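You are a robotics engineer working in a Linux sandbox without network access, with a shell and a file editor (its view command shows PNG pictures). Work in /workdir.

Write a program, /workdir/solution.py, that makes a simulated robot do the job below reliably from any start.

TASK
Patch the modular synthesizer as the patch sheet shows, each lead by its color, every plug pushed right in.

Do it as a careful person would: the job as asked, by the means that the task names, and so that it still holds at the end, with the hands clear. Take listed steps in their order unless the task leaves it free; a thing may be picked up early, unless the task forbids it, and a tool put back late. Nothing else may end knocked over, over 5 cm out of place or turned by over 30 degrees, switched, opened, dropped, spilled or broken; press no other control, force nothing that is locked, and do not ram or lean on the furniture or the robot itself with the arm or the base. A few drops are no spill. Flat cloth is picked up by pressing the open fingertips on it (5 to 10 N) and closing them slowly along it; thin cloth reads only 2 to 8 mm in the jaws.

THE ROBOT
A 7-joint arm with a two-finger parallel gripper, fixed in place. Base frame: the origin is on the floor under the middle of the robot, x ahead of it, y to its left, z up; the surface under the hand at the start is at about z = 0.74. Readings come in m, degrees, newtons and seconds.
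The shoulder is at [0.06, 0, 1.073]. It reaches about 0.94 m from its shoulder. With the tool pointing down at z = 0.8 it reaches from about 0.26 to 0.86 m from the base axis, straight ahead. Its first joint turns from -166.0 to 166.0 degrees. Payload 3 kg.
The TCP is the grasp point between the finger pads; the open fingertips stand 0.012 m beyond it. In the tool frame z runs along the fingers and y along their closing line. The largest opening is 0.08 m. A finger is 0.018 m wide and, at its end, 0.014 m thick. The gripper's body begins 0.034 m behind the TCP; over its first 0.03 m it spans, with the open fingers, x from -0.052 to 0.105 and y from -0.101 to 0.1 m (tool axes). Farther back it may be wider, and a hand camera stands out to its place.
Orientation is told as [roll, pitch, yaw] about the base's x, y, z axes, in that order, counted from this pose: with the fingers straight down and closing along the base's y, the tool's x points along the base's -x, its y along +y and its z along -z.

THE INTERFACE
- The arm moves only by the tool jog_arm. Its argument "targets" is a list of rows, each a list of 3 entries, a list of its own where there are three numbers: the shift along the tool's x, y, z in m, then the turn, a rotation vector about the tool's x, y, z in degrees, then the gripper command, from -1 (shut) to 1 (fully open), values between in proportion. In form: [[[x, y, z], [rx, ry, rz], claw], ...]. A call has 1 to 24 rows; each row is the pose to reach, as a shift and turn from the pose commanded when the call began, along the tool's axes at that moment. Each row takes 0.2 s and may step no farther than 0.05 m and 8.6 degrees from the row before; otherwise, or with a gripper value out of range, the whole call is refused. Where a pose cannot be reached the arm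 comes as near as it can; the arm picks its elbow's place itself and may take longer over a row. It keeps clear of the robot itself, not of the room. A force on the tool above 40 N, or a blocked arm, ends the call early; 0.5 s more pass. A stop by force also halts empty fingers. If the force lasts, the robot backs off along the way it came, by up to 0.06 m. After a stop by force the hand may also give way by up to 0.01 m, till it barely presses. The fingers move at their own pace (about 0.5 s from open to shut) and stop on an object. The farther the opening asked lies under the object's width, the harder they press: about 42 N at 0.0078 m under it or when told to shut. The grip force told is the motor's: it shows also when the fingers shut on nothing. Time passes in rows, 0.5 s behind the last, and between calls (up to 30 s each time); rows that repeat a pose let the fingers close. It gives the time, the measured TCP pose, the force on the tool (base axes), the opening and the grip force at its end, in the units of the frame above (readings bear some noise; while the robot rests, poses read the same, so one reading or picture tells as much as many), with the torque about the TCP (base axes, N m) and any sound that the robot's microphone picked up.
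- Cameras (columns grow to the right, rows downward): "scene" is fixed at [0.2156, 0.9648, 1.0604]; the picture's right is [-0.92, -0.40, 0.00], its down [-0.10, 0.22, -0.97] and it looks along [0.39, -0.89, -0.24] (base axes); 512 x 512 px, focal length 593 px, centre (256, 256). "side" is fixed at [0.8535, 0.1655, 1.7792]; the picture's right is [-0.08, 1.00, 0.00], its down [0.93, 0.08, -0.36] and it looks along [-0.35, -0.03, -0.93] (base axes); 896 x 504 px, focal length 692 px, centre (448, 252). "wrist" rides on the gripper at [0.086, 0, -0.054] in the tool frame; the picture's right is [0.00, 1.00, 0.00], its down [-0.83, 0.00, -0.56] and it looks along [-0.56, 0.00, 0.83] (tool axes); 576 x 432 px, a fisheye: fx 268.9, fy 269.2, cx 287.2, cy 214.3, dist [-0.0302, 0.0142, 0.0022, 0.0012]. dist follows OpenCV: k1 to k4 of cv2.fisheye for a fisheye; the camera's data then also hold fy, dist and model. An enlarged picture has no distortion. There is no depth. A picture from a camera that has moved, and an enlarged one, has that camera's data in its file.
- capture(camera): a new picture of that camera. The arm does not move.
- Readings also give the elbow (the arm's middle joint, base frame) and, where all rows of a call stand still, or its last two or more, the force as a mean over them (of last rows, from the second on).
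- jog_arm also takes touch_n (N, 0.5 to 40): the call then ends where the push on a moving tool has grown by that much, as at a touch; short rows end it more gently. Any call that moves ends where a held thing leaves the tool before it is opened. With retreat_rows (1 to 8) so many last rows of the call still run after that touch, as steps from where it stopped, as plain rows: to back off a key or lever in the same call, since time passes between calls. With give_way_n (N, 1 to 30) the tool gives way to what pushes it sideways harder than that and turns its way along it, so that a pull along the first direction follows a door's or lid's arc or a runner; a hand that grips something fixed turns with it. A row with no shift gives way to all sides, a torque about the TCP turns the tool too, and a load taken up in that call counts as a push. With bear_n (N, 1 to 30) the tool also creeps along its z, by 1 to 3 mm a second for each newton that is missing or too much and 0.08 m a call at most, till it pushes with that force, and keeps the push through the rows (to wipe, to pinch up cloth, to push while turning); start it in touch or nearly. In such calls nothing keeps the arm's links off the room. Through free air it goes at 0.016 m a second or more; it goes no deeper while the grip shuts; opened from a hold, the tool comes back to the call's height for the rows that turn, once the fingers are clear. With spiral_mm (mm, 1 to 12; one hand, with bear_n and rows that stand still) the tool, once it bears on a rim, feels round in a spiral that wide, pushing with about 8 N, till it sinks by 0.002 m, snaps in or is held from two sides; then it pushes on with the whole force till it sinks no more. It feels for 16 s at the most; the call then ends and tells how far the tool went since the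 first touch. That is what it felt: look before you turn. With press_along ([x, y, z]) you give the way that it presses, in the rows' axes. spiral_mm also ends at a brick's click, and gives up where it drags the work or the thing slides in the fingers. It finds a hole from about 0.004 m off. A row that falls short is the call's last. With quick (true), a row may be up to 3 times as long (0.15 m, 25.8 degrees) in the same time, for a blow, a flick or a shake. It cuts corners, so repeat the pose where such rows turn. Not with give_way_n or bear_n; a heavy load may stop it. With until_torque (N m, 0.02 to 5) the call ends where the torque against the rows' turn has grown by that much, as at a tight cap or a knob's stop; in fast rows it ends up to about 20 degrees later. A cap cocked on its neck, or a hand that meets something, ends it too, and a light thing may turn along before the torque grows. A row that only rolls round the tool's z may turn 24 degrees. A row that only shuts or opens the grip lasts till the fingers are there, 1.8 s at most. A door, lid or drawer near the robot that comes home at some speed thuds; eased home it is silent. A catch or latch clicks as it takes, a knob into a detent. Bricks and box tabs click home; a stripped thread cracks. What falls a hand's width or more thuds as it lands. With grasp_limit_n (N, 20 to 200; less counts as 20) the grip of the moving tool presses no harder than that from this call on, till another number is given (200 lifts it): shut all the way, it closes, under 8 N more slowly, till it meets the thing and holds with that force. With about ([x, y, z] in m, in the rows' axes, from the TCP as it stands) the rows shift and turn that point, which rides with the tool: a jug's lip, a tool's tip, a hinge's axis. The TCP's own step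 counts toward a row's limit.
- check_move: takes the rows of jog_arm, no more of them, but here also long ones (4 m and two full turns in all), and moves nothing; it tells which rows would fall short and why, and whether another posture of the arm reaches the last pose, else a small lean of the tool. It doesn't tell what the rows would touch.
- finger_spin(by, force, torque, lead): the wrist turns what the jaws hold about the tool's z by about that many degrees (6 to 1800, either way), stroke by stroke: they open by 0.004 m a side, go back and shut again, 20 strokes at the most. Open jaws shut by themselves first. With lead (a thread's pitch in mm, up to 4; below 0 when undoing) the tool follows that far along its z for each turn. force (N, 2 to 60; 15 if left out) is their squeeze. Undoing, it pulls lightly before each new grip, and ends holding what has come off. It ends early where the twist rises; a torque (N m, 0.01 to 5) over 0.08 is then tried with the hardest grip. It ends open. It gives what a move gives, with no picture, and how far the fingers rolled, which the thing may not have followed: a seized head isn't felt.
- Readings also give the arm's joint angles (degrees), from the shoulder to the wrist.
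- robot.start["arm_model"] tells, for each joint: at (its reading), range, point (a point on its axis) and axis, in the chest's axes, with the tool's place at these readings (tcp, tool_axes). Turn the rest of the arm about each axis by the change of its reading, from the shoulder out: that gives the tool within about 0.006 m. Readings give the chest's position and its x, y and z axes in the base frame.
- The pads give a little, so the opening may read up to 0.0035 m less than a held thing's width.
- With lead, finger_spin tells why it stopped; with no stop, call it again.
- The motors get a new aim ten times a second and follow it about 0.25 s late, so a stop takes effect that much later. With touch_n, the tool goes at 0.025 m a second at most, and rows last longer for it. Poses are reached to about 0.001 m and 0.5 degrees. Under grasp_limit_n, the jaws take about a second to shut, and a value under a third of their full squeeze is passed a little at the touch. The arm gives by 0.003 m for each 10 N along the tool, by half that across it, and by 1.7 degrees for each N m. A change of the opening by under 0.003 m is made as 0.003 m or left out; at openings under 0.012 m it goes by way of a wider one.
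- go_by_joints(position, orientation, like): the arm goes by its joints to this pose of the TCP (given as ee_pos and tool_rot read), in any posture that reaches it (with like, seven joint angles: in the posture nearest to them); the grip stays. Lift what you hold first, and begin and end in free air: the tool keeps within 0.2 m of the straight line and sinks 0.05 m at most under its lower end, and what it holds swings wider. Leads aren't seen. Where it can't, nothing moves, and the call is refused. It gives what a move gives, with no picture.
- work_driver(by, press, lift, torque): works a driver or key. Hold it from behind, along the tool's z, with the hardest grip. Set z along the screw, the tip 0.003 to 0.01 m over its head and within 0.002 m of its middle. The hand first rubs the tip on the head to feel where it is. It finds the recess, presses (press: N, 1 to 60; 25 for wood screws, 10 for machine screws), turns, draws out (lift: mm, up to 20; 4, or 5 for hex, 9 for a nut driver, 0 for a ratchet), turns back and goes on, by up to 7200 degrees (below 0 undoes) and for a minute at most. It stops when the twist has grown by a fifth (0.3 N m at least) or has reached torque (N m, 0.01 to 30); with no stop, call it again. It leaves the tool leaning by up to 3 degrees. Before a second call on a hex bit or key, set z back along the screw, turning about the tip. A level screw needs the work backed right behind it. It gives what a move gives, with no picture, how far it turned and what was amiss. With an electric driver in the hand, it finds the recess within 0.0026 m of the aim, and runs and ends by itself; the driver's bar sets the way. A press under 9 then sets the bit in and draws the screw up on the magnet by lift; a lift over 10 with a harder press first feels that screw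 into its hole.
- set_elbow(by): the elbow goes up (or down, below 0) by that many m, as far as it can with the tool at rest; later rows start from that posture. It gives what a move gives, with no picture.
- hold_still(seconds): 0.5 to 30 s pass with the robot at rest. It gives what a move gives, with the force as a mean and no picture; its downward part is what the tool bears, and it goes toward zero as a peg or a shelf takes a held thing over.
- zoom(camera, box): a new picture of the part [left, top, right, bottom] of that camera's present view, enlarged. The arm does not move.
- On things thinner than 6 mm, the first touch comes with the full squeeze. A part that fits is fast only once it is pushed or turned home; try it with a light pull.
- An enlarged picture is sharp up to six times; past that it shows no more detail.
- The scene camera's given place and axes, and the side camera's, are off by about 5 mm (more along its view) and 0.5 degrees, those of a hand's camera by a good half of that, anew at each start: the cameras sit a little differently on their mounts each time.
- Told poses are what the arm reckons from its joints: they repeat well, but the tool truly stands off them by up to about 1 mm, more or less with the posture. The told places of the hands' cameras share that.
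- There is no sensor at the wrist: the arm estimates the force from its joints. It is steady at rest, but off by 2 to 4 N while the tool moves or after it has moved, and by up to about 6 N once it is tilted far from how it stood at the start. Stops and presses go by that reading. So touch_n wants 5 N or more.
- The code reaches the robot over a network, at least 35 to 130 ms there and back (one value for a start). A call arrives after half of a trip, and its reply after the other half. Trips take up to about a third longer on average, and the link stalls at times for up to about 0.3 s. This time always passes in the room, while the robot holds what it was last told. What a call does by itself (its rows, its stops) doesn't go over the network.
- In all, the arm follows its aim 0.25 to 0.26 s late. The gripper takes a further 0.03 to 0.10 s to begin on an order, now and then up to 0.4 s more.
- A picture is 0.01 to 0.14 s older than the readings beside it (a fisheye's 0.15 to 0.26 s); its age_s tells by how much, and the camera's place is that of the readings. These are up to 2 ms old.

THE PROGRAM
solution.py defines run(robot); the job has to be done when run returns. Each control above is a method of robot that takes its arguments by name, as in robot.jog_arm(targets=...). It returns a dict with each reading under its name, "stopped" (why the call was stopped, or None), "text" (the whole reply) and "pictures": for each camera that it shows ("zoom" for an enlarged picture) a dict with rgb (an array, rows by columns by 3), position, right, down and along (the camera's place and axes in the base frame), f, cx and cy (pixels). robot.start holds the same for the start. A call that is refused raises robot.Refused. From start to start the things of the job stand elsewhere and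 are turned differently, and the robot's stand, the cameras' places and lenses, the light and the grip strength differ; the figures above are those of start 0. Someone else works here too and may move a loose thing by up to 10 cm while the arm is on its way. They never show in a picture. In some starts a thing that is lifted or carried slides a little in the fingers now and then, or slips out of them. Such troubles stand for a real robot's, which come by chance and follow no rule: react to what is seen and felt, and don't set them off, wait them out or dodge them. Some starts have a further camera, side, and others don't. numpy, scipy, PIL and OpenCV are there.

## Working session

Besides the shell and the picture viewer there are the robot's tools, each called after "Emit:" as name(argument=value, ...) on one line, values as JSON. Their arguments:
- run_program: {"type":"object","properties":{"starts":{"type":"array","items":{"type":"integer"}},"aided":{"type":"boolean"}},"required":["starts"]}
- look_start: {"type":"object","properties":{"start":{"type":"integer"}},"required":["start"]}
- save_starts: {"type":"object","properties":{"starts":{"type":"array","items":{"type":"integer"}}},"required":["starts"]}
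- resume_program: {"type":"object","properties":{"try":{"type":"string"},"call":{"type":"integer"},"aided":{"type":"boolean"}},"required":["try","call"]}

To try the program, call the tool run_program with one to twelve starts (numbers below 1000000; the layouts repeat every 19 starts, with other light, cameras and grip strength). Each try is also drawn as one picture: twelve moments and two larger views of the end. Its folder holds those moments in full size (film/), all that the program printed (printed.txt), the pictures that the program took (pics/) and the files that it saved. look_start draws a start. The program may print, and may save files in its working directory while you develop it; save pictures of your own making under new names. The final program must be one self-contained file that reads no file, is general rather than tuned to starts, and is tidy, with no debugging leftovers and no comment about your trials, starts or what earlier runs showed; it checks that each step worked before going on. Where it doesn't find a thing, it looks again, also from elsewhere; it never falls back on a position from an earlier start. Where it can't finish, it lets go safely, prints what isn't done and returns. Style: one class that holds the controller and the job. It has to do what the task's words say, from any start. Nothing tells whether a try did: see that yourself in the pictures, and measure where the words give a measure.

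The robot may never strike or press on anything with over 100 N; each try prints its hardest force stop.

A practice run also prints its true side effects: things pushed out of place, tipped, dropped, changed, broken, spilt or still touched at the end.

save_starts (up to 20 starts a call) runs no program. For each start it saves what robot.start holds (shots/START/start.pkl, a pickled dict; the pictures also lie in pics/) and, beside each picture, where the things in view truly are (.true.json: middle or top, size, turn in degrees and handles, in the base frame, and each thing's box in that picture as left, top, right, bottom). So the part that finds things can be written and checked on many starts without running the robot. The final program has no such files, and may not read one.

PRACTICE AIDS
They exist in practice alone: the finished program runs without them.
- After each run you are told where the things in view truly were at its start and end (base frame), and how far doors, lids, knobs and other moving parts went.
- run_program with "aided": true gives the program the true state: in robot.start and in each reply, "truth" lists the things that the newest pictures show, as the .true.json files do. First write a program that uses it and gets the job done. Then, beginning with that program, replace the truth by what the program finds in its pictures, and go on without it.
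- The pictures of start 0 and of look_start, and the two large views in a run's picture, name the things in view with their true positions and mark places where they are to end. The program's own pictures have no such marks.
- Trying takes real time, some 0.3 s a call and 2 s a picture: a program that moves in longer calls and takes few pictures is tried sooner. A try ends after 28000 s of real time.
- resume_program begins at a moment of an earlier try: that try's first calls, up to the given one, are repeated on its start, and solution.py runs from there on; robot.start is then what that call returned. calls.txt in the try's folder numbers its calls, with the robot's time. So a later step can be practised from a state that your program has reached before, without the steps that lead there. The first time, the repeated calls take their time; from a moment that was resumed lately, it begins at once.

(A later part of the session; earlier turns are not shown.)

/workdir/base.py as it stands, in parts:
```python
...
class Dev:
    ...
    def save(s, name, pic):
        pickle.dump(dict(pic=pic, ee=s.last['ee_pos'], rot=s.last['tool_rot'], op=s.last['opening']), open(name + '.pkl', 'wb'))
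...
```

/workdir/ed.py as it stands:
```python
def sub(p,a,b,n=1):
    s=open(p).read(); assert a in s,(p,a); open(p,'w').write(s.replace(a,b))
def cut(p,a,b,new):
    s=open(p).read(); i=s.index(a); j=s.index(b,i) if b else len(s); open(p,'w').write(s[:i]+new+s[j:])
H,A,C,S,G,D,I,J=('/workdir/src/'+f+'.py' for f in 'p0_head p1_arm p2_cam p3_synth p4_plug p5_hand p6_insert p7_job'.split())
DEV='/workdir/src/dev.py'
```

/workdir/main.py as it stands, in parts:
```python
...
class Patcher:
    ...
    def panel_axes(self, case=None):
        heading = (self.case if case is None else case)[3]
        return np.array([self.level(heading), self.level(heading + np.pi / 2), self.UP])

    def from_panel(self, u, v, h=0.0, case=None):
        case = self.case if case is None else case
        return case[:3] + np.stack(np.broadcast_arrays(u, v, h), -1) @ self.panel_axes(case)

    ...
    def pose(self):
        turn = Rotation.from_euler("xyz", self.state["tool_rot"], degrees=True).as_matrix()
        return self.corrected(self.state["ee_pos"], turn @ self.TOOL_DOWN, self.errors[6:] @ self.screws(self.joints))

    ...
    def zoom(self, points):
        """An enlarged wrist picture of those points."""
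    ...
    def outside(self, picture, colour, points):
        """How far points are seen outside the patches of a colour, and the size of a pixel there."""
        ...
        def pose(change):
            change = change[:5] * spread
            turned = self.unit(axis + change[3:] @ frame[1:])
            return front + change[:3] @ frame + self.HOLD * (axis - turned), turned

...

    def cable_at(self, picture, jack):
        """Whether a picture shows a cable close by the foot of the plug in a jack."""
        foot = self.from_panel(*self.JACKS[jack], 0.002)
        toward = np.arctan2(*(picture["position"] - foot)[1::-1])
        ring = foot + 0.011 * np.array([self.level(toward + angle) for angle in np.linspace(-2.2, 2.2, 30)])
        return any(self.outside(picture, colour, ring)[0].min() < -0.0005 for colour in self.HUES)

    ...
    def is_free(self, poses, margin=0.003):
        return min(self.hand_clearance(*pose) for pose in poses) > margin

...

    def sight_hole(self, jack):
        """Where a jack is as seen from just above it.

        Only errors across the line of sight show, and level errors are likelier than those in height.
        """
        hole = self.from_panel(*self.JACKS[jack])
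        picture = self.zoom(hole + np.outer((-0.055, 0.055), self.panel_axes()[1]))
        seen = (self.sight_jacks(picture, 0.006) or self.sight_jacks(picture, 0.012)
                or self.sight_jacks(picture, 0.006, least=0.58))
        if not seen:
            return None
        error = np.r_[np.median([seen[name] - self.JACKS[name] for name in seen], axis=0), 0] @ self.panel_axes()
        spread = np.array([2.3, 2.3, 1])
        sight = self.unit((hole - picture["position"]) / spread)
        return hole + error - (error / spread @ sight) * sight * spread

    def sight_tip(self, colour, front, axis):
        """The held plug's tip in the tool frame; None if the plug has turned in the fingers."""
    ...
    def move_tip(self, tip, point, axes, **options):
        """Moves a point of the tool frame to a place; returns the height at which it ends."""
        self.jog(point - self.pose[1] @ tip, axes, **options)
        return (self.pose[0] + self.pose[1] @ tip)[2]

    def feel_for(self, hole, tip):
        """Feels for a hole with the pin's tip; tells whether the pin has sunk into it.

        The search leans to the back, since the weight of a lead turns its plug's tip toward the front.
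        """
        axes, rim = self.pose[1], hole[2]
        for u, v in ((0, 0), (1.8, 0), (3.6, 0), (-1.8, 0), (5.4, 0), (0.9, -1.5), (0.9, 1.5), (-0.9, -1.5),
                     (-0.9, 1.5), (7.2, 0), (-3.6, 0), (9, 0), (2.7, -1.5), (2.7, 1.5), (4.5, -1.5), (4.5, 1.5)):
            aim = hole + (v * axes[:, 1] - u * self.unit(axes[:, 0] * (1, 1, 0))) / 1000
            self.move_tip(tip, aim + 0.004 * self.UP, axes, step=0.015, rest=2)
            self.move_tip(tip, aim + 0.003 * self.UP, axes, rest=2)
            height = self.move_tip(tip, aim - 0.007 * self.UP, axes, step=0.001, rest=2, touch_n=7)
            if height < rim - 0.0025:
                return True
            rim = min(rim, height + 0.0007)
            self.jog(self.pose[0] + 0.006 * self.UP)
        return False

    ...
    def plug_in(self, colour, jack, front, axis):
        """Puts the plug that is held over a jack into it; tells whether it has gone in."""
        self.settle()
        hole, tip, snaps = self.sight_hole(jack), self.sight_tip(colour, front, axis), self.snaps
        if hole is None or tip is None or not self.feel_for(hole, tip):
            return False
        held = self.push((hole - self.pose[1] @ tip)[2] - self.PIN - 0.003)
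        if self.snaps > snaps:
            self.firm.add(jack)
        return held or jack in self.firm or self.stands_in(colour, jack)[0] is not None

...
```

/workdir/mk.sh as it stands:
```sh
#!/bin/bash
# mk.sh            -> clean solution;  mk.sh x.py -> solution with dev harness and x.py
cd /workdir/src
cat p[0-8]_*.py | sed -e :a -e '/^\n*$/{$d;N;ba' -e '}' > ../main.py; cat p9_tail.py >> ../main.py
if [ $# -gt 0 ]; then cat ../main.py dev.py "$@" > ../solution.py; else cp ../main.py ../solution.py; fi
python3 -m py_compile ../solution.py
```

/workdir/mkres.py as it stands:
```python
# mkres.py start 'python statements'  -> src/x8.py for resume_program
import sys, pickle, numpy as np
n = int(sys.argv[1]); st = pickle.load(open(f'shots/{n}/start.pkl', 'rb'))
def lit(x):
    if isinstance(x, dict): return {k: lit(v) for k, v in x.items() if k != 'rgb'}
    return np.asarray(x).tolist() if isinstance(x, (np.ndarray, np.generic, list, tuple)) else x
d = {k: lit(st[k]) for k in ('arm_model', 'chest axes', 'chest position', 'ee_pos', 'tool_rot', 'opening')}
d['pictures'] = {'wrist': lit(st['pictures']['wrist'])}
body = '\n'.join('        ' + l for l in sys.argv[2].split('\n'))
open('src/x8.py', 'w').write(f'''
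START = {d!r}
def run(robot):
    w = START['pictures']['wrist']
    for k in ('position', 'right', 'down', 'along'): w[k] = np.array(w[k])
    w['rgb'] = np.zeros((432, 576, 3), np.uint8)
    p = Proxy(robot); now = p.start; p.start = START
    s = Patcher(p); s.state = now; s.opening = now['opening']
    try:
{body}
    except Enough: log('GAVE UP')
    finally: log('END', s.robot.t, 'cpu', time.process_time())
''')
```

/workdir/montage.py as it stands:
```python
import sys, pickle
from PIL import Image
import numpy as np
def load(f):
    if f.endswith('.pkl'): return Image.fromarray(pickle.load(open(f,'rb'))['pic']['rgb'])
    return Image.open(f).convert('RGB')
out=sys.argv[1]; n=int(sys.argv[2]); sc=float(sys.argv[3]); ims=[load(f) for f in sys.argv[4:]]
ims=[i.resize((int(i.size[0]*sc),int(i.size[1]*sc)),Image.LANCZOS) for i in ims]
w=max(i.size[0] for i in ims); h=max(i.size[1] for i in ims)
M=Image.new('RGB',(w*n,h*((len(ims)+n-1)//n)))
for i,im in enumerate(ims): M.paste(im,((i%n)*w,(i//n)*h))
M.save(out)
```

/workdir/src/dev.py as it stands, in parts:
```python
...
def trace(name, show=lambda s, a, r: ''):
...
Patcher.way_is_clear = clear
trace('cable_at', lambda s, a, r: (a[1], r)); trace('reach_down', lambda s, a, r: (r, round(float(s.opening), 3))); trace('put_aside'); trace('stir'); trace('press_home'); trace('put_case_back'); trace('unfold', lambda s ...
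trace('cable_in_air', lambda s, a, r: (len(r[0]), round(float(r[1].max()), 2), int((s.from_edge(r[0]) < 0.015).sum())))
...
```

Emit:
run_program(starts=[133,134,135,137,141,142,145,195,203,204])

```text
start 133: the program ran to its end; ended at 1082 s after 803 calls; force stops 1, the hardest at 40 N; side effects: none; picture: runs/059_start133/film.png
truly, at the start (base frame, m): yellow patch lead middle [0.513, 0.004, 0.743]; yellow patch plug middle [0.415, -0.041, 0.746], turned -56.0 degrees; yellow patch plug middle [0.436, -0.072, 0.746], turned -56.0 degrees; green patch lead middle [0.605, 0.535, 0.743]; green patch plug middle [0.498, 0.52, 0.746], turned -72.0 degrees; green patch plug middle [0.51, 0.484, 0.746], turned -72.0 degrees; red patch lead middle [0.657, -0.258, 0.743]; red patch plug middle [0.563, -0.204, 0.746], turned -109.0 degrees; red patch plug middle [0.55, -0.24, 0.746], turned -109.0 degrees; blue patch lead middle [0.521, 0.394, 0.743]; blue patch plug middle [0.415, 0.375, 0.746], turned -70.0 degrees; blue patch plug middle [0.428, 0.34, 0.746], turned -70.0 degrees; purple patch lead middle [0.529, -0.263, 0.743]; purple patch plug middle [0.421, -0.254, 0.746], turned -60.0 degrees; purple patch plug middle [0.439, -0.287, 0.746], turned -60.0 degrees
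truly, at the end (base frame, m): yellow patch lead middle [0.61, 0.335, 0.849]; yellow patch plug middle [0.578, 0.255, 0.798], turned -42.0 degrees; yellow patch plug middle [0.573, 0.331, 0.798], turned -78.0 degrees; green patch lead middle [0.596, 0.229, 0.853]; green patch plug middle [0.535, 0.29, 0.798], turned 170.0 degrees; green patch plug middle [0.543, 0.177, 0.798], turned -86.0 degrees; red patch lead middle [0.643, 0.17, 0.841]; red patch plug middle [0.58, 0.217, 0.798], turned -86.0 degrees; red patch plug middle [0.588, 0.103, 0.798], turned -9.0 degrees; blue patch lead middle [0.648, 0.049, 0.821]; blue patch plug middle [0.591, 0.065, 0.798], turned -62.0 degrees; blue patch plug middle [0.593, 0.028, 0.798], turned -16.0 degrees; purple patch lead middle [0.591, 0.062, 0.855]; purple patch plug middle [0.545, 0.139, 0.797], turned -84.0 degrees; purple patch plug middle [0.553, 0.025, 0.798], turned -74.0 degrees; modular synthesizer middle [0.584, 0.16, 0.77], turned -86.0 degrees
All leads are patched.

start 134: the program ran to its end; ended at 1238 s after 866 calls; force stops 0; side effects: none; picture: runs/059_start134/film.png
truly, at the start (base frame, m): yellow patch lead middle [0.507, -0.213, 0.743]; yellow patch plug middle [0.401, -0.185, 0.746], turned -89.0 degrees; yellow patch plug middle [0.402, -0.223, 0.746], turned -89.0 degrees; green patch lead middle [0.632, 0.409, 0.743]; green patch plug middle [0.527, 0.386, 0.746], turned -68.0 degrees; green patch plug middle [0.541, 0.351, 0.746], turned -68.0 degrees; red patch lead middle [0.559, -0.339, 0.743]; red patch plug middle [0.458, -0.302, 0.746], turned -100.0 degrees; red patch plug middle [0.451, -0.339, 0.746], turned -100.0 degrees; blue patch lead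 middle [0.556, 0.323, 0.743]; blue patch plug middle [0.448, 0.321, 0.746], turned -79.0 degrees; blue patch plug middle [0.455, 0.283, 0.746], turned -79.0 degrees; purple patch lead middle [0.602, -0.411, 0.743]; purple patch plug middle [0.495, -0.421, 0.746], turned -74.0 degrees; purple patch plug middle [0.505, -0.458, 0.746], turned -74.0 degrees; modular synthesizer middle [0.543, 0.014, 0.77], turned -97.0 degrees
truly, at the end (base frame, m): yellow patch lead middle [0.618, 0.129, 0.839]; yellow patch plug middle [0.563, 0.185, 0.798], turned -145.0 degrees; yellow patch plug middle [0.554, 0.109, 0.798], turned -98.0 degrees; green patch lead middle [0.57, 0.082, 0.852]; green patch plug middle [0.519, 0.152, 0.798], turned 177.0 degrees; green patch plug middle [0.505, 0.039, 0.798], turned -97.0 degrees; red patch lead middle [0.601, 0.003, 0.831]; red patch plug middle [0.549, 0.072, 0.798], turned -166.0 degrees; red patch plug middle [0.535, -0.042, 0.798], turned -97.0 degrees; blue patch lead middle [0.591, -0.1, 0.848]; blue patch plug middle [0.531, -0.079, 0.798], turned -95.0 degrees; blue patch plug middle [0.526, -0.117, 0.798], turned -52.0 degrees; purple patch lead middle [0.551, -0.065, 0.854]; purple patch plug middle [0.5, 0.001, 0.798], turned -150.0 degrees; purple patch plug middle [0.486, -0.112, 0.798], turned -96.0 degrees; modular synthesizer middle [0.542, 0.015, 0.77], turned -97.0 degrees
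All leads are patched.

start 135: the program ran to its end; ended at 1121 s after 820 calls; force stops 0; side effects: none; picture: runs/059_start135/film.png
truly, at the start (base frame, m): yellow patch lead middle [0.593, 0.234, 0.743]; yellow patch plug middle [0.485, 0.24, 0.746], turned -57.0 degrees; yellow patch plug middle [0.506, 0.208, 0.746], turned -57.0 degrees; green patch lead middle [0.205, 0.673, 0.743]; green patch plug middle [0.1, 0.65, 0.746], turned -68.0 degrees; green patch plug middle [0.114, 0.615, 0.746], turned -68.0 degrees; red patch lead middle [0.758, 0.255, 0.743]; red patch plug middle [0.669, 0.193, 0.746], turned -45.0 degrees; red patch plug middle [0.696, 0.166, 0.746], turned -43.0 degrees; blue patch lead middle [0.412, 0.692, 0.743]; blue patch plug middle [0.309, 0.657, 0.746], turned -61.0 degrees; blue patch plug middle [0.327, 0.624, 0.746], turned -61.0 degrees; purple patch lead middle [0.856, 0.231, 0.743]; purple patch plug middle [0.8, 0.143, 0.746], turned -24.0 degrees; purple patch plug middle [0.829, 0.125, 0.746], turned -20.0 degrees
truly, at the end (base frame, m): yellow patch lead middle [0.421, 0.499, 0.815]; yellow patch plug middle [0.385, 0.579, 0.798], turned -85.0 degrees; yellow patch plug middle [0.432, 0.519, 0.798], turned -51.0 degrees; green patch lead middle [0.45, 0.517, 0.871]; green patch plug middle [0.377, 0.524, 0.798], turned -50.0 degrees; green patch plug middle [0.449, 0.435, 0.798], turned 9.0 degrees; red patch lead middle [0.541, 0.467, 0.827]; red patch plug middle [0.456, 0.49, 0.798], turned 177.0 degrees; red patch plug middle [0.527, 0.401, 0.798], turned -62.0 degrees; blue patch lead middle [0.596, 0.402, 0.821]; blue patch plug middle [0.551, 0.371, 0.798], turned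 -48.0 degrees; blue patch plug middle [0.575, 0.341, 0.798], turned 95.0 degrees; purple patch lead middle [0.551, 0.38, 0.847]; purple patch plug middle [0.544, 0.316, 0.798], turned -50.0 degrees; purple patch plug middle [0.472, 0.406, 0.798], turned 162.0 degrees; modular synthesizer middle [0.492, 0.445, 0.77], turned -51.0 degrees
All leads are patched.

start 137: the program ran to its end; ended at 1063 s after 755 calls; force stops 0; side effects: none; picture: runs/059_start137/film.png
truly, at the start (base frame, m): yellow patch lead middle [0.595, -0.097, 0.743]; yellow patch plug middle [0.492, -0.063, 0.746], turned -98.0 degrees; yellow patch plug middle [0.487, -0.1, 0.746], turned -98.0 degrees; green patch lead middle [0.472, 0.575, 0.743]; green patch plug middle [0.367, 0.598, 0.746], turned -92.0 degrees; green patch plug middle [0.365, 0.561, 0.746], turned -92.0 degrees; red patch lead middle [0.432, -0.15, 0.743]; red patch plug middle [0.338, -0.096, 0.746], turned -110.0 degrees; red patch plug middle [0.325, -0.131, 0.746], turned -110.0 degrees; blue patch lead middle [0.445, 0.346, 0.743]; blue patch plug middle [0.347, 0.391, 0.746], turned -105.0 degrees; blue patch plug middle [0.337, 0.354, 0.746], turned -105.0 degrees; purple patch lead middle [0.5, -0.246, 0.743]; purple patch plug middle [0.394, -0.263, 0.746], turned -71.0 degrees; purple patch plug middle [0.406, -0.299, 0.746], turned -71.0 degrees; modular synthesizer middle [0.542, 0.184, 0.77], turned -107.0 degrees
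truly, at the end (base frame, m): yellow patch lead middle [0.632, 0.282, 0.83]; yellow patch plug middle [0.592, 0.348, 0.798], turned 139.0 degrees; yellow patch plug middle [0.57, 0.275, 0.798], turned -109.0 degrees; green patch lead middle [0.58, 0.249, 0.863]; green patch plug middle [0.543, 0.323, 0.798], turned -143.0 degrees; green patch plug middle [0.509, 0.214, 0.798], turned -107.0 degrees; red patch lead middle [0.601, 0.171, 0.845]; red patch plug middle [0.559, 0.239, 0.798], turned -107.0 degrees; red patch plug middle [0.525, 0.13, 0.798], turned -51.0 degrees; blue patch lead middle [0.569, 0.057, 0.841]; blue patch plug middle [0.514, 0.094, 0.798], turned -155.0 degrees; blue patch plug middle [0.502, 0.057, 0.798], turned -109.0 degrees; purple patch lead middle [0.534, 0.099, 0.86]; purple patch plug middle [0.498, 0.178, 0.798], turned -147.0 degrees; purple patch plug middle [0.464, 0.069, 0.798], turned -132.0 degrees; modular synthesizer middle [0.542, 0.184, 0.77], turned -107.0 degrees
All leads are patched.

start 141: the program ran to its end; ended at 1295 s after 898 calls; force stops 0; side effects: none; picture: runs/059_start141/film.png
truly, at the start (base frame, m): yellow patch lead middle [0.455, 0.324, 0.743]; yellow patch plug middle [0.385, 0.241, 0.746], turned -30.0 degrees; yellow patch plug middle [0.418, 0.222, 0.746], turned -30.0 degrees; green patch lead middle [0.021, 0.753, 0.743]; green patch plug middle [-0.034, 0.66, 0.746], turned -21.0 degrees; green patch plug middle [0.002, 0.646, 0.746], turned -21.0 degrees; red patch lead middle [0.542, 0.143, 0.743]; red patch plug middle [0.445, 0.095, 0.746], turned -54.0 degrees; red patch plug middle [0.467, 0.064, 0.746], turned -54.0 degrees; blue patch lead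 middle [0.091, 0.626, 0.743]; blue patch plug middle [0.042, 0.529, 0.746], turned -17.0 degrees; blue patch plug middle [0.079, 0.518, 0.746], turned -17.0 degrees; purple patch lead middle [0.723, 0.143, 0.743]; purple patch plug middle [0.617, 0.123, 0.746], turned -69.0 degrees; purple patch plug middle [0.63, 0.088, 0.746], turned -69.0 degrees
truly, at the end (base frame, m): yellow patch lead middle [0.317, 0.616, 0.845]; yellow patch plug middle [0.247, 0.593, 0.798], turned -38.0 degrees; yellow patch plug middle [0.303, 0.542, 0.798], turned -3.0 degrees; green patch lead middle [0.333, 0.536, 0.856]; green patch plug middle [0.248, 0.538, 0.798], turned -128.0 degrees; green patch plug middle [0.333, 0.462, 0.798], turned -17.0 degrees; red patch lead middle [0.41, 0.527, 0.838]; red patch plug middle [0.331, 0.517, 0.798], turned -41.0 degrees; red patch plug middle [0.416, 0.441, 0.798], turned 31.0 degrees; blue patch lead middle [0.488, 0.455, 0.828]; blue patch plug middle [0.445, 0.415, 0.798], turned -39.0 degrees; blue patch plug middle [0.473, 0.39, 0.798], turned 60.0 degrees; purple patch lead middle [0.439, 0.448, 0.85]; purple patch plug middle [0.361, 0.436, 0.798], turned -29.0 degrees; purple patch plug middle [0.446, 0.36, 0.798], turned 8.0 degrees; modular synthesizer middle [0.374, 0.479, 0.77], turned -42.0 degrees
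All leads are patched.

start 142: the program ran to its end; ended at 1336 s after 939 calls; force stops 0; side effects: none; picture: runs/059_start142/film.png
truly, at the start (base frame, m): yellow patch lead middle [0.597, 0.228, 0.743]; yellow patch plug middle [0.518, 0.154, 0.746], turned -37.0 degrees; yellow patch plug middle [0.548, 0.131, 0.746], turned -37.0 degrees; green patch lead middle [0.194, 0.667, 0.744]; green patch plug middle [0.086, 0.648, 0.746], turned -71.0 degrees; green patch plug middle [0.102, 0.614, 0.746], turned -69.0 degrees; red patch lead middle [0.766, 0.178, 0.744]; red patch plug middle [0.658, 0.178, 0.746], turned -80.0 degrees; red patch plug middle [0.664, 0.14, 0.746], turned -77.0 degrees; blue patch lead middle [0.251, 0.66, 0.744]; blue patch plug middle [0.18, 0.578, 0.746], turned -32.0 degrees; blue patch plug middle [0.207, 0.561, 0.746], turned -33.0 degrees; purple patch lead middle [0.731, 0.118, 0.743]; purple patch plug middle [0.644, 0.052, 0.746], turned -43.0 degrees; purple patch plug middle [0.673, 0.028, 0.746], turned -43.0 degrees; modular synthesizer middle [0.412, 0.414, 0.77], turned -62.0 degrees
truly, at the end (base frame, m): yellow patch lead middle [0.4, 0.548, 0.831]; yellow patch plug middle [0.325, 0.563, 0.798], turned -157.0 degrees; yellow patch plug middle [0.363, 0.497, 0.798], turned -63.0 degrees; green patch lead middle [0.376, 0.482, 0.844]; green patch plug middle [0.309, 0.51, 0.798], turned 73.0 degrees; green patch plug middle [0.365, 0.411, 0.798], turned 147.0 degrees; red patch lead middle [0.463, 0.438, 0.831]; red patch plug middle [0.381, 0.464, 0.798], turned -148.0 degrees; red patch plug middle [0.437, 0.364, 0.798], turned -61.0 degrees; blue patch lead middle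 [0.508, 0.355, 0.827]; blue patch plug middle [0.456, 0.331, 0.798], turned -53.0 degrees; blue patch plug middle [0.474, 0.298, 0.798], turned 59.0 degrees; purple patch lead middle [0.465, 0.35, 0.854]; purple patch plug middle [0.384, 0.378, 0.798], turned -123.0 degrees; purple patch plug middle [0.439, 0.278, 0.798], turned -61.0 degrees; modular synthesizer middle [0.409, 0.414, 0.77], turned -61.0 degrees
green lead: the plug did not find its jack
All leads are patched.

start 145: the program ran to its end; ended at 1169 s after 873 calls; force stops 0; side effects: none; picture: runs/059_start145/film.png
truly, at the start (base frame, m): yellow patch lead middle [0.692, 0.234, 0.743]; yellow patch plug middle [0.59, 0.2, 0.746], turned -62.0 degrees; yellow patch plug middle [0.607, 0.167, 0.746], turned -62.0 degrees; green patch lead middle [0.159, 0.773, 0.743]; green patch plug middle [0.109, 0.678, 0.746], turned -18.0 degrees; green patch plug middle [0.145, 0.666, 0.746], turned -18.0 degrees; red patch lead middle [0.768, 0.196, 0.743]; red patch plug middle [0.669, 0.151, 0.746], turned -55.0 degrees; red patch plug middle [0.692, 0.12, 0.746], turned -56.0 degrees; blue patch lead middle [0.251, 0.508, 0.743]; blue patch plug middle [0.183, 0.424, 0.746], turned -29.0 degrees; blue patch plug middle [0.216, 0.405, 0.746], turned -29.0 degrees; purple patch lead middle [0.687, 0.102, 0.743]; purple patch plug middle [0.604, 0.033, 0.746], turned -40.0 degrees; purple patch plug middle [0.633, 0.008, 0.746], turned -40.0 degrees; modular synthesizer middle [0.418, 0.422, 0.77], turned -52.0 degrees
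truly, at the end (base frame, m): yellow patch lead middle [0.404, 0.561, 0.831]; yellow patch plug middle [0.33, 0.557, 0.798], turned -102.0 degrees; yellow patch plug middle [0.374, 0.495, 0.798], turned -56.0 degrees; green patch lead middle [0.405, 0.482, 0.851]; green patch plug middle [0.32, 0.503, 0.798], turned -148.0 degrees; green patch plug middle [0.386, 0.41, 0.798], turned -55.0 degrees; red patch lead middle [0.481, 0.449, 0.841]; red patch plug middle [0.396, 0.464, 0.798], turned -139.0 degrees; red patch plug middle [0.463, 0.372, 0.798], turned -55.0 degrees; blue patch lead middle [0.536, 0.373, 0.851]; blue patch plug middle [0.485, 0.341, 0.798], turned -89.0 degrees; blue patch plug middle [0.507, 0.31, 0.798], turned -59.0 degrees; purple patch lead middle [0.49, 0.364, 0.859]; purple patch plug middle [0.408, 0.379, 0.798], turned -102.0 degrees; purple patch plug middle [0.474, 0.286, 0.798], turned -43.0 degrees; modular synthesizer middle [0.429, 0.418, 0.77], turned -55.0 degrees
All leads are patched.

start 195: the program ran to its end; ended at 1283 s after 891 calls; force stops 0; side effects: none; picture: runs/059_start195/film.png
truly, at the start (base frame, m): yellow patch lead middle [0.466, 0.16, 0.743]; yellow patch plug middle [0.371, 0.107, 0.746], turned -51.0 degrees; yellow patch plug middle [0.395, 0.077, 0.746], turned -51.0 degrees; green patch lead middle [0.107, 0.693, 0.744]; green patch plug middle [0.008, 0.646, 0.746], turned -54.0 degrees; green patch plug middle [0.035, 0.615, 0.746], turned -56.0 degrees; red patch lead middle [0.616, 0.216, 0.743]; red patch plug middle [0.53, 0.15, 0.746], turned -43.0 degrees; red patch plug middle [0.558, 0.124, 0.746], turned -43.0 degrees; blue patch lead middle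 [0.063, 0.6, 0.743]; blue patch plug middle [-0.017, 0.527, 0.746], turned -37.0 degrees; blue patch plug middle [0.013, 0.503, 0.746], turned -37.0 degrees; purple patch lead middle [0.662, 0.156, 0.743]; purple patch plug middle [0.585, 0.081, 0.746], turned -36.0 degrees; purple patch plug middle [0.615, 0.059, 0.746], turned -36.0 degrees; modular synthesizer middle [0.278, 0.42, 0.77], turned -33.0 degrees
truly, at the end (base frame, m): yellow patch lead middle [0.179, 0.547, 0.826]; yellow patch plug middle [0.135, 0.512, 0.798], turned -5.0 degrees; yellow patch plug middle [0.198, 0.471, 0.798], turned 98.0 degrees; green patch lead middle [0.218, 0.481, 0.856]; green patch plug middle [0.145, 0.458, 0.798], turned -32.0 degrees; green patch plug middle [0.241, 0.396, 0.798], turned 12.0 degrees; red patch lead middle [0.309, 0.471, 0.856]; red patch plug middle [0.23, 0.451, 0.798], turned -32.0 degrees; red patch plug middle [0.326, 0.389, 0.798], turned 10.0 degrees; blue patch lead middle [0.394, 0.413, 0.826]; blue patch plug middle [0.358, 0.368, 0.798], turned -10.0 degrees; blue patch plug middle [0.39, 0.348, 0.798], turned 112.0 degrees; purple patch lead middle [0.347, 0.399, 0.859]; purple patch plug middle [0.273, 0.376, 0.798], turned -28.0 degrees; purple patch plug middle [0.368, 0.314, 0.798], turned 14.0 degrees; modular synthesizer middle [0.278, 0.42, 0.77], turned -33.0 degrees
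purple lead: the plug did not find its jack
All leads are patched.

start 203: the program ran to its end; ended at 1381 s after 973 calls; force stops 2, the hardest at 75 N; side effects: none; picture: runs/059_start203/film.png
truly, at the start (base frame, m): yellow patch lead middle [0.406, 0.302, 0.743]; yellow patch plug middle [0.345, 0.213, 0.746], turned -24.0 degrees; yellow patch plug middle [0.38, 0.198, 0.746], turned -24.0 degrees; green patch lead middle [0.057, 0.693, 0.743]; green patch plug middle [-0.031, 0.631, 0.746], turned -45.0 degrees; green patch plug middle [-0.005, 0.604, 0.746], turned -45.0 degrees; red patch lead middle [0.475, 0.189, 0.743]; red patch plug middle [0.408, 0.104, 0.746], turned -29.0 degrees; red patch plug middle [0.441, 0.086, 0.746], turned -29.0 degrees; blue patch lead middle [0.071, 0.548, 0.743]; blue patch plug middle [-0.01, 0.476, 0.746], turned -38.0 degrees; blue patch plug middle [0.02, 0.452, 0.746], turned -38.0 degrees; purple patch lead middle [0.677, 0.155, 0.743]; purple patch plug middle [0.571, 0.134, 0.746], turned -69.0 degrees; purple patch plug middle [0.584, 0.099, 0.746], turned -69.0 degrees; modular synthesizer middle [0.341, 0.43, 0.77], turned -39.0 degrees
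truly, at the end (base frame, m): yellow patch lead middle [0.189, 0.544, 0.836]; yellow patch plug middle [0.256, 0.497, 0.798], turned 107.0 degrees; yellow patch plug middle [0.196, 0.543, 0.798], turned -12.0 degrees; green patch lead middle [0.262, 0.501, 0.837]; green patch plug middle [0.202, 0.488, 0.798], turned -38.0 degrees; green patch plug middle [0.291, 0.419, 0.798], turned 142.0 degrees; red patch lead middle [0.372, 0.484, 0.842]; red patch plug middle [0.286, 0.473, 0.798], turned -98.0 degrees; red patch plug middle [0.376, 0.403, 0.798], turned -37.0 degrees; blue patch lead middle [0.444, 0.421, 0.822]; blue patch plug middle [0.406, 0.38, 0.798], turned -36.0 degrees; blue patch plug middle [0.436, 0.356, 0.798], turned 105.0 degrees; purple patch lead middle [0.399, 0.41, 0.85]; purple patch plug middle [0.321, 0.395, 0.798], turned -38.0 degrees; purple patch plug middle [0.411, 0.325, 0.798], turned 41.0 degrees; modular synthesizer middle [0.331, 0.438, 0.77], turned -38.0 degrees
yellow lead: the lead did not come along
All leads are patched.

start 204: the program ran to its end; ended at 1530 s after 1013 calls; force stops 0; side effects: none; picture: runs/059_start204/film.png
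truly, at the start (base frame, m): yellow patch lead middle [0.586, 0.302, 0.743]; yellow patch plug middle [0.483, 0.269, 0.746], turned -62.0 degrees; yellow patch plug middle [0.501, 0.236, 0.746], turned -62.0 degrees; green patch lead middle [-0.011, 0.712, 0.743]; green patch plug middle [-0.084, 0.632, 0.746], turned -33.0 degrees; green patch plug middle [-0.052, 0.612, 0.746], turned -33.0 degrees; red patch lead middle [0.405, 0.208, 0.743]; red patch plug middle [0.33, 0.131, 0.746], turned -34.0 degrees; red patch plug middle [0.361, 0.109, 0.746], turned -34.0 degrees; blue patch lead middle [0.069, 0.523, 0.743]; blue patch plug middle [0.06, 0.469, 0.746], turned -68.0 degrees; blue patch plug middle [0.074, 0.434, 0.746], turned -68.0 degrees; purple patch lead middle [0.573, 0.114, 0.743]; purple patch plug middle [0.47, 0.08, 0.746], turned -62.0 degrees; purple patch plug middle [0.488, 0.046, 0.746], turned -62.0 degrees; modular synthesizer middle [0.274, 0.422, 0.77], turned -45.0 degrees
truly, at the end (base frame, m): yellow patch lead middle [0.215, 0.555, 0.848]; yellow patch plug middle [0.143, 0.536, 0.798], turned -101.0 degrees; yellow patch plug middle [0.199, 0.484, 0.798], turned -32.0 degrees; green patch lead middle [0.228, 0.481, 0.86]; green patch plug middle [0.144, 0.481, 0.798], turned -110.0 degrees; green patch plug middle [0.227, 0.403, 0.798], turned -42.0 degrees; red patch lead middle [0.31, 0.462, 0.857]; red patch plug middle [0.227, 0.458, 0.798], turned -85.0 degrees; red patch plug middle [0.31, 0.38, 0.799], turned -38.0 degrees; blue patch lead middle [0.306, 0.367, 0.802]; blue patch plug middle [0.338, 0.354, 0.798], turned -41.0 degrees; blue patch plug middle [0.365, 0.328, 0.798], turned 29.0 degrees; purple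 patch lead middle [0.334, 0.384, 0.852]; purple patch plug middle [0.254, 0.377, 0.799], turned -42.0 degrees; purple patch plug middle [0.338, 0.299, 0.798], turned -1.0 degrees; modular synthesizer middle [0.268, 0.419, 0.77], turned -43.0 degrees
red lead: its plug was not seen to be right in FILTER IN
red lead: its plug was not seen to be right in FILTER IN
Not done: red plug in FILTER IN
```

```bash
cd /workdir; cp -r src src_bak12; cat > seq.py <<'E'
import sys, os
d=sys.argv[1]
L=[l.split() for l in open(d+'/calls.txt')]
P=sorted((f for f in os.listdir(d+'/pics') if f.endswith('png') and not f.startswith('000')), key=lambda f:int(f.split('_')[0]))
k=0; out=[]; prev=0
for l in L:
    n,t,name=int(l[0]),float(l[1]),l[3]
    if name in('capture','zoom'): s=P[k][:-4]; k+=1
    else: s=name[0]+str(round(t-prev,1))
    prev=t
    if int(sys.argv[2])<=n<=int(sys.argv[3]): out.append((f'[{n}]' if n%10==0 or name in('capture','zoom') else '')+s)
print(' '.join(out))
E
python3 seq.py runs/054_start950014 340 380; echo; python3 seq.py runs/059_start204 300 520; echo; python3 seq.py runs/059_start203 40 260
```

```text
[340]g2.4 g2.4 h1.1 [343]386_zoom g2.6 g2.3 g2.4 h1.1 [348]391_zoom j2.3 [350]g2.1 g2.1 g2.1 g1.9 h1.2 [355]399_zoom j1.5 j2.7 [358]402_zoom j1.6 [360]j1.0 j4.4 g0.8 j4.4 g0.8 j4.4 g0.7 g1.1 g1.0 g1.0 [370]g1.1 g1.5 g1.7 g2.1 h1.2 [375]420_zoom [376]421_zoom j1.8 j1.1 j2.0 [380]j0.8

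[300]g2.2 h1.2 [302]345_wrist [303]346_zoom [304]347_zoom g2.2 g2.2 g0.9 h1.2 [309]352_zoom [310]g1.4 g2.4 g2.4 g2.4 g1.2 h1.2 [316]359_zoom j2.0 g2.4 h1.2 [320]364_zoom j1.5 j2.8 [323]367_zoom j1.5 j1.0 j3.1 g1.7 g1.6 g2.0 [330]g2.2 g1.3 g1.3 h1.2 [334]378_zoom [335]379_zoom j1.8 j1.2 j2.2 j0.9 [340]j1.2 j1.2 j2.1 j0.8 j1.4 j1.2 j2.1 j0.9 j1.2 j1.2 [350]j1.9 j0.8 j1.2 j1.3 j2.9 j3.0 j1.1 j1.0 j1.0 j2.5 [360]j1.8 j1.3 j1.8 j1.5 j1.2 j1.6 g2.0 g2.1 g2.1 g1.2 [370]h1.2 [371]417_wrist j1.3 h1.2 [374]420_wrist g1.8 h1.2 [377]424_wrist [378]425_zoom [379]426_zoom [380]j3.2 g3.9 g2.0 h1.2 [384]431_zoom g2.4 g2.5 h1.2 [388]435_zoom g3.0 [390]g2.5 g2.5 h1.2 [393]440_zoom j1.3 g2.5 g2.4 g2.4 h1.3 [399]447_zoom [400]j2.2 g2.2 g2.2 g2.2 g2.0 h1.3 [406]454_zoom j1.5 j2.9 [409]457_zoom [410]j1.5 j1.0 j4.5 g0.9 j4.5 g0.9 j4.5 g0.8 g1.2 g1.1 [420]g1.3 g1.1 g1.5 g1.8 g2.3 h1.2 [426]475_zoom [427]476_zoom j1.7 j1.3 [430]j2.9 j3.0 j2.3 j1.6 j1.2 j2.1 j1.6 j1.6 j1.6 j1.3 [440]g1.0 g1.9 g1.8 h1.3 [444]494_wrist g2.1 h1.3 [447]497_wrist [448]498_zoom g1.8 [450]h1.3 [451]501_zoom g2.0 g1.7 h1.2 [455]505_zoom j1.9 g1.7 g2.4 g2.4 [460]g2.5 g2.1 h1.2 [463]514_zoom j1.6 j2.8 [466]517_zoom j1.5 j1.0 j3.0 [470]g1.5 g1.5 g1.2 g1.3 h1.3 [475]526_zoom [476]527_zoom j1.7 j1.3 j3.2 [480]j2.8 j2.5 j1.6 j1.2 j1.8 j1.6 j1.3 j1.6 j1.3 g1.0 [490]g2.4 g3.0 g1.5 h1.2 [494]546_wrist g2.2 h1.2 [497]549_wrist [498]550_zoom [499]551_zoom [500]g2.6 h1.2 [502]554_zoom g1.8 g1.8 h1.2 [506]558_zoom g2.3 g1.8 h1.3 [510]562_zoom g1.9 g1.8 h1.2 [514]567_zoom j2.5 g1.2 g1.7 g1.7 g2.0 [520]g1.3

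[40]046_wrist g1.4 h1.2 [43]049_wrist [44]050_zoom [45]051_zoom g2.0 g2.0 h1.3 [49]056_zoom [50]g2.0 g1.9 h1.1 [53]061_zoom g3.2 h1.1 [56]065_zoom j1.3 g1.8 g1.8 [60]h1.2 [61]071_zoom j2.6 j1.2 g2.9 g2.8 g1.9 h1.1 [68]080_zoom j1.6 [70]j2.8 [71]084_zoom j1.6 j0.8 j2.1 j2.2 j2.1 j1.8 j0.8 j1.8 [80]j1.4 j1.2 j1.6 j2.0 g2.6 g2.5 h1.3 [87]104_wrist g1.7 h1.2 [90]107_wrist [91]108_zoom [92]109_zoom g2.1 h1.2 [95]113_zoom g1.9 g1.8 h1.2 [99]118_zoom [100]g3.0 g2.4 h1.2 [103]123_zoom g2.6 g2.5 g2.4 h1.2 [108]129_zoom j2.4 [110]g2.3 g2.3 j4.3 j3.6 j1.5 j3.1 j2.2 j1.2 j0.8 j1.4 [120]j1.7 g1.8 h1.2 [123]147_wrist g2.0 h1.2 [126]151_wrist [127]152_zoom [128]153_zoom [129]154_zoom [130]g1.7 h1.2 [132]157_zoom g1.8 g1.9 h1.1 [136]162_zoom g2.3 g1.9 h1.1 [140]166_zoom g1.9 g1.9 h1.2 [144]171_zoom g2.0 g1.8 h1.2 [148]175_zoom g2.6 [150]g2.5 g2.5 h1.2 [153]181_zoom j2.5 g1.0 g2.2 g2.2 g1.5 h1.2 [160]189_zoom j1.5 j2.8 [163]192_zoom j1.5 j0.8 j2.1 j2.2 j2.3 g1.1 [170]g1.0 g1.1 j1.1 j1.4 j1.4 j1.6 g2.4 h1.2 [178]209_wrist [179]210_wrist [180]g2.4 h1.2 [182]213_wrist g2.6 h1.2 [185]217_wrist [186]218_zoom [187]219_zoom [188]220_zoom g1.5 [190]h1.3 [191]223_zoom g1.7 g1.9 h1.2 [195]227_zoom g2.1 g1.8 h1.2 [199]232_zoom [200]g1.8 g1.7 h1.2 [203]236_zoom g3.1 h1.2 [206]239_zoom g2.6 g2.5 g2.4 [210]h1.2 [211]245_zoom j2.2 g2.5 g2.4 j4.4 j3.1 j1.4 j3.2 j1.8 [220]j1.8 j1.3 j1.4 j1.7 g1.9 h1.2 [226]262_wrist [227]263_wrist g2.0 h1.2 [230]266_wrist g2.6 h1.2 [233]269_wrist [234]270_zoom [235]271_zoom [236]272_zoom g2.3 h1.2 [239]275_zoom [240]g2.2 g2.2 h1.2 [243]280_zoom g2.7 g2.3 h1.2 [247]284_zoom g1.8 g1.8 [250]h1.2 [251]288_zoom g2.8 g2.5 h1.2 [255]293_zoom g2.7 g2.5 g2.4 h1.2 [260]298_zoom
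```

```bash
cd /workdir; a=runs/054_start950014/pics; b=runs/059_start204/pics; python3 montage.py m.png 3 1 $a/420_zoom.png $b/378_zoom.png $b/417_wrist.png $b/475_zoom.png $b/526_zoom.png $b/546_wrist.png; python3 -c "
from PIL import Image; im=Image.open('/workdir/m.png'); im.thumbnail((1600,1600)); im.save('/workdir/m.png')"
```

```text
(no output)
```

View /workdir/m.png

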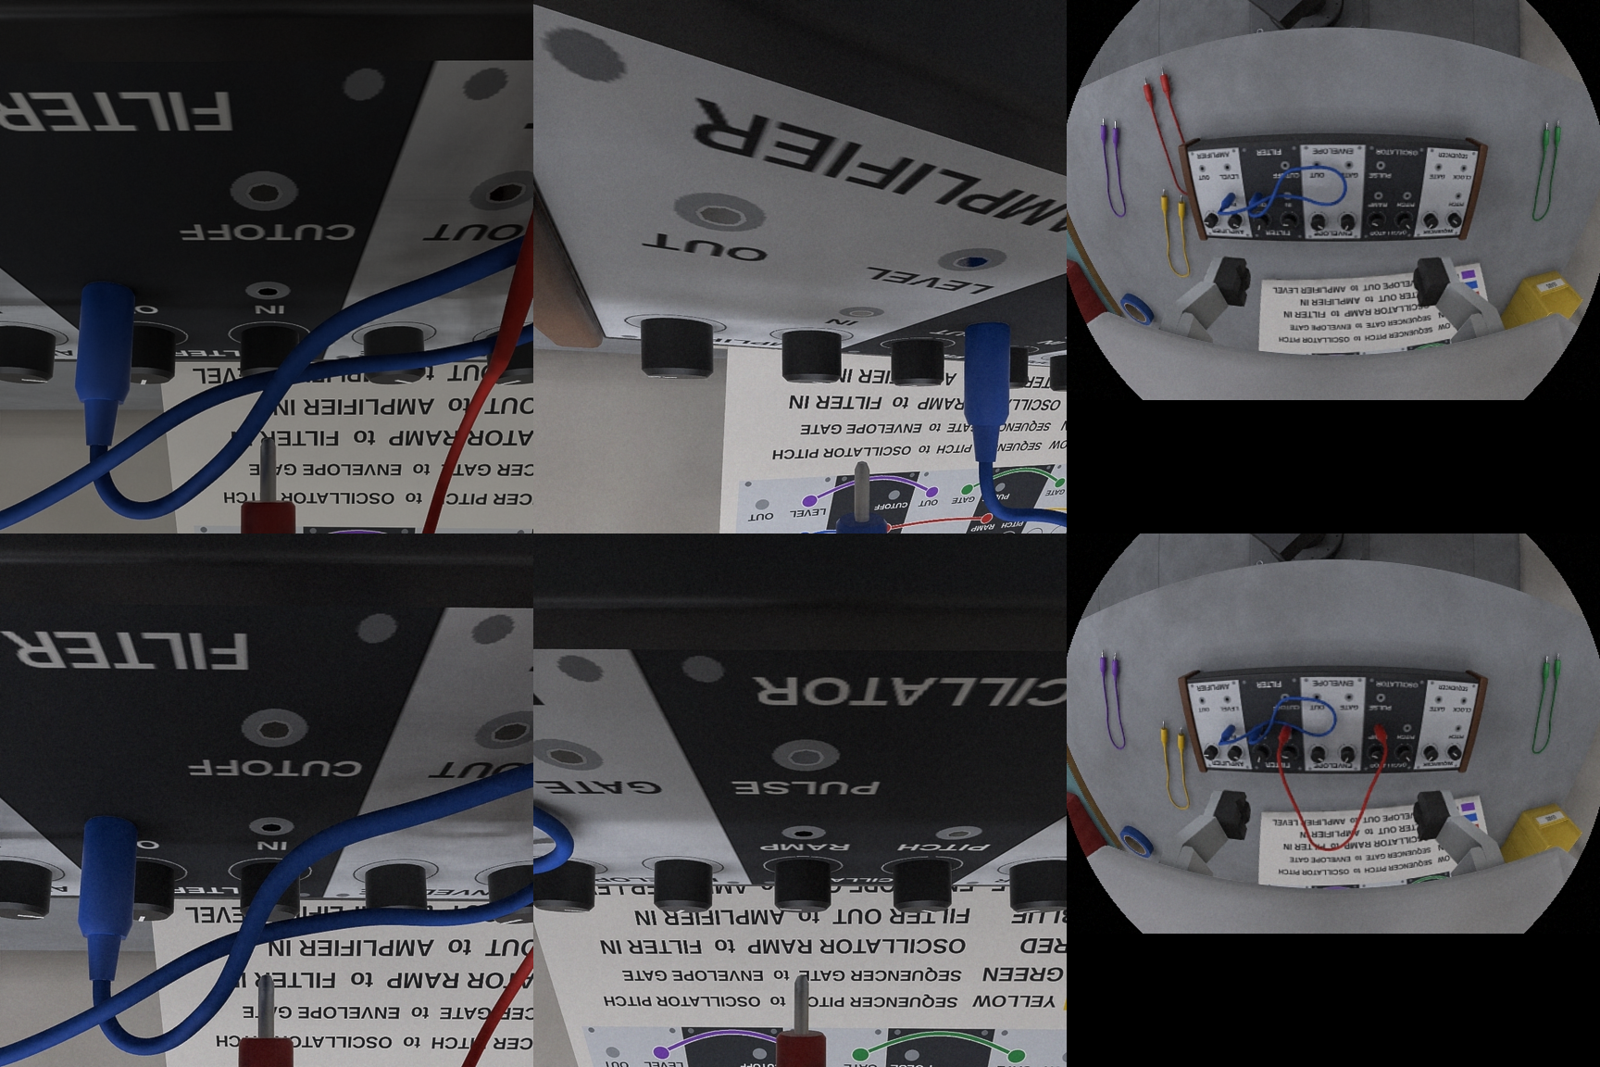

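Emit:
save_starts(starts=[203])

```text
shots/203: start.pkl, pics/000_scene.true.json, pics/000_wrist.true.json, pics/000_side.true.json
```

```bash
cd /workdir; python3 - <<'E'
from ed import *
sub(I,"    def sight_hole(self, jack):","    def sight_hole(self, jack, picture):")
sub(I,'''        picture = self.zoom(hole + np.outer((-0.055, 0.055), self.panel_axes()[1]))
        seen = (''','''        seen = (''')
sub(I,'''    def feel_for(self, hole, tip):''','''    def brush_past(self, hole, tip):
        """Moves a plug back and forth low over a hole, so that a cable slips from under its barrel."""
        axes, low = self.pose[1], hole + 0.003 * self.UP
        self.move_tip(tip, low + 0.001 * self.UP, axes, step=0.015, rest=2)
        for u in (0.012, -0.012, 0.0):
            goal = low + u * self.panel_axes()[0]
            if self.is_free([(goal - axes @ tip, axes)], 0):
                self.move_tip(tip, goal, axes, step=0.003, rest=2, touch_n=10)

    def feel_for(self, hole, tip):''')
sub(I,'''        hole, tip, snaps = self.sight_hole(jack), self.sight_tip(colour, front, axis), self.snaps
        if hole is None or tip is None or not self.feel_for(hole, tip):
            return False
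''','''        picture = self.zoom(self.from_panel(*self.JACKS[jack]) + np.outer((-0.055, 0.055), self.panel_axes()[1]))
        hole, tip, snaps = self.sight_hole(jack, picture), self.sight_tip(colour, front, axis), self.snaps
        if hole is None or tip is None:
            return False
        if self.cable_over(picture, hole, colour):
            self.brush_past(hole, tip)
        if not self.feel_for(hole, tip):
            return False
''')
sub(G,'''    def cable_at(self, picture, jack):''','''    def cable_over(self, picture, hole, colour):
        """Whether a picture shows a lead of another colour in a plug's way down to a hole."""
        way = hole + np.outer(np.linspace(0.002, 0.04, 25), self.UP)
        return any(self.outside(picture, other, way)[0].min() < 0 for other in self.HUES if other != colour)

    def cable_at(self, picture, jack):''')
sub(DEV,"trace('reach_down',","trace('cable_over', lambda s, a, r: r); trace('reach_down',")
E
python3 mkres.py 950014 "s.case = np.array([0.2739, 0.4225, 0.787, 0.7825]); s.errors[:] = np.array([0.8, -0.1, -1.9, 0.7, -3.1, -1.9, 0.0, -0.1, 0.1, -0.2, 0.1, 0.1, 0.0]) / 1000; s.calibrated = True
s.seated = {'FILTER OUT': 'blue', 'AMPLIFIER IN': 'blue'}; s.firm = set(s.seated); s.opening = 0.0
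position, axes = s.pose
front = (s.from_panel(*s.JACKS['FILTER IN'], 0.049) - position) @ axes * (1, 0, 1)
s.plug_in('red', 'FILTER IN', front, s.unit(s.UP @ axes * (1, 0, 1)))
s.set_opening(s.GAP); s.seated['FILTER IN'] = 'red'
position, axes = s.pose
s.jog(position - 0.04 * axes[:, 2], step=0.01); s.jog(position - 0.045 * axes[:, 2] + 0.08 * s.UP)
s.attempt('red', s.make_sure, 'FILTER IN'); log('PROBE DONE')"; ./mk.sh x8.py; awk 'length>120' main.py
```

```text
(no output)
```

Emit:
resume_program(try="054_start950014", call=373)

```text
start 950014: the program ran to its end; ended at 639 s after 75 calls; force stops 0; side effects: none; picture: runs/061_start950014/film.png
truly, at the start (base frame, m): yellow patch lead middle [0.586, 0.302, 0.743]; yellow patch plug middle [0.483, 0.269, 0.746], turned -62.0 degrees; yellow patch plug middle [0.501, 0.236, 0.746], turned -62.0 degrees; green patch lead middle [-0.011, 0.712, 0.743]; green patch plug middle [-0.084, 0.632, 0.746], turned -33.0 degrees; green patch plug middle [-0.052, 0.612, 0.746], turned -33.0 degrees; red patch lead middle [0.405, 0.208, 0.743]; red patch plug middle [0.33, 0.131, 0.746], turned -34.0 degrees; red patch plug middle [0.361, 0.109, 0.746], turned -34.0 degrees; blue patch lead middle [0.069, 0.523, 0.743]; blue patch plug middle [0.06, 0.469, 0.746], turned -68.0 degrees; blue patch plug middle [0.074, 0.434, 0.746], turned -68.0 degrees; purple patch lead middle [0.573, 0.114, 0.743]; purple patch plug middle [0.47, 0.08, 0.746], turned -62.0 degrees; purple patch plug middle [0.488, 0.046, 0.746], turned -62.0 degrees
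truly, at the end (base frame, m): yellow patch lead middle [0.586, 0.302, 0.743]; yellow patch plug middle [0.483, 0.269, 0.746], turned -62.0 degrees; yellow patch plug middle [0.501, 0.236, 0.746], turned -62.0 degrees; green patch lead middle [-0.01, 0.713, 0.743]; green patch plug middle [-0.084, 0.632, 0.746], turned -33.0 degrees; green patch plug middle [-0.054, 0.617, 0.746], turned -36.0 degrees; red patch lead middle [0.292, 0.415, 0.82]; red patch plug middle [0.206, 0.319, 0.755], turned -93.0 degrees; red patch plug middle [0.315, 0.382, 0.8], turned -43.0 degrees; blue patch lead middle [0.306, 0.372, 0.802]; blue patch plug middle [0.341, 0.354, 0.798], turned -44.0 degrees; blue patch plug middle [0.368, 0.328, 0.798], turned 25.0 degrees; purple patch lead middle [0.573, 0.114, 0.743]; purple patch plug middle [0.47, 0.08, 0.746], turned -62.0 degrees; purple patch plug middle [0.488, 0.046, 0.746], turned -62.0 degrees; modular synthesizer middle [0.274, 0.422, 0.77], turned -45.0 degrees
red lead: its plug was not seen to be right in FILTER IN
```

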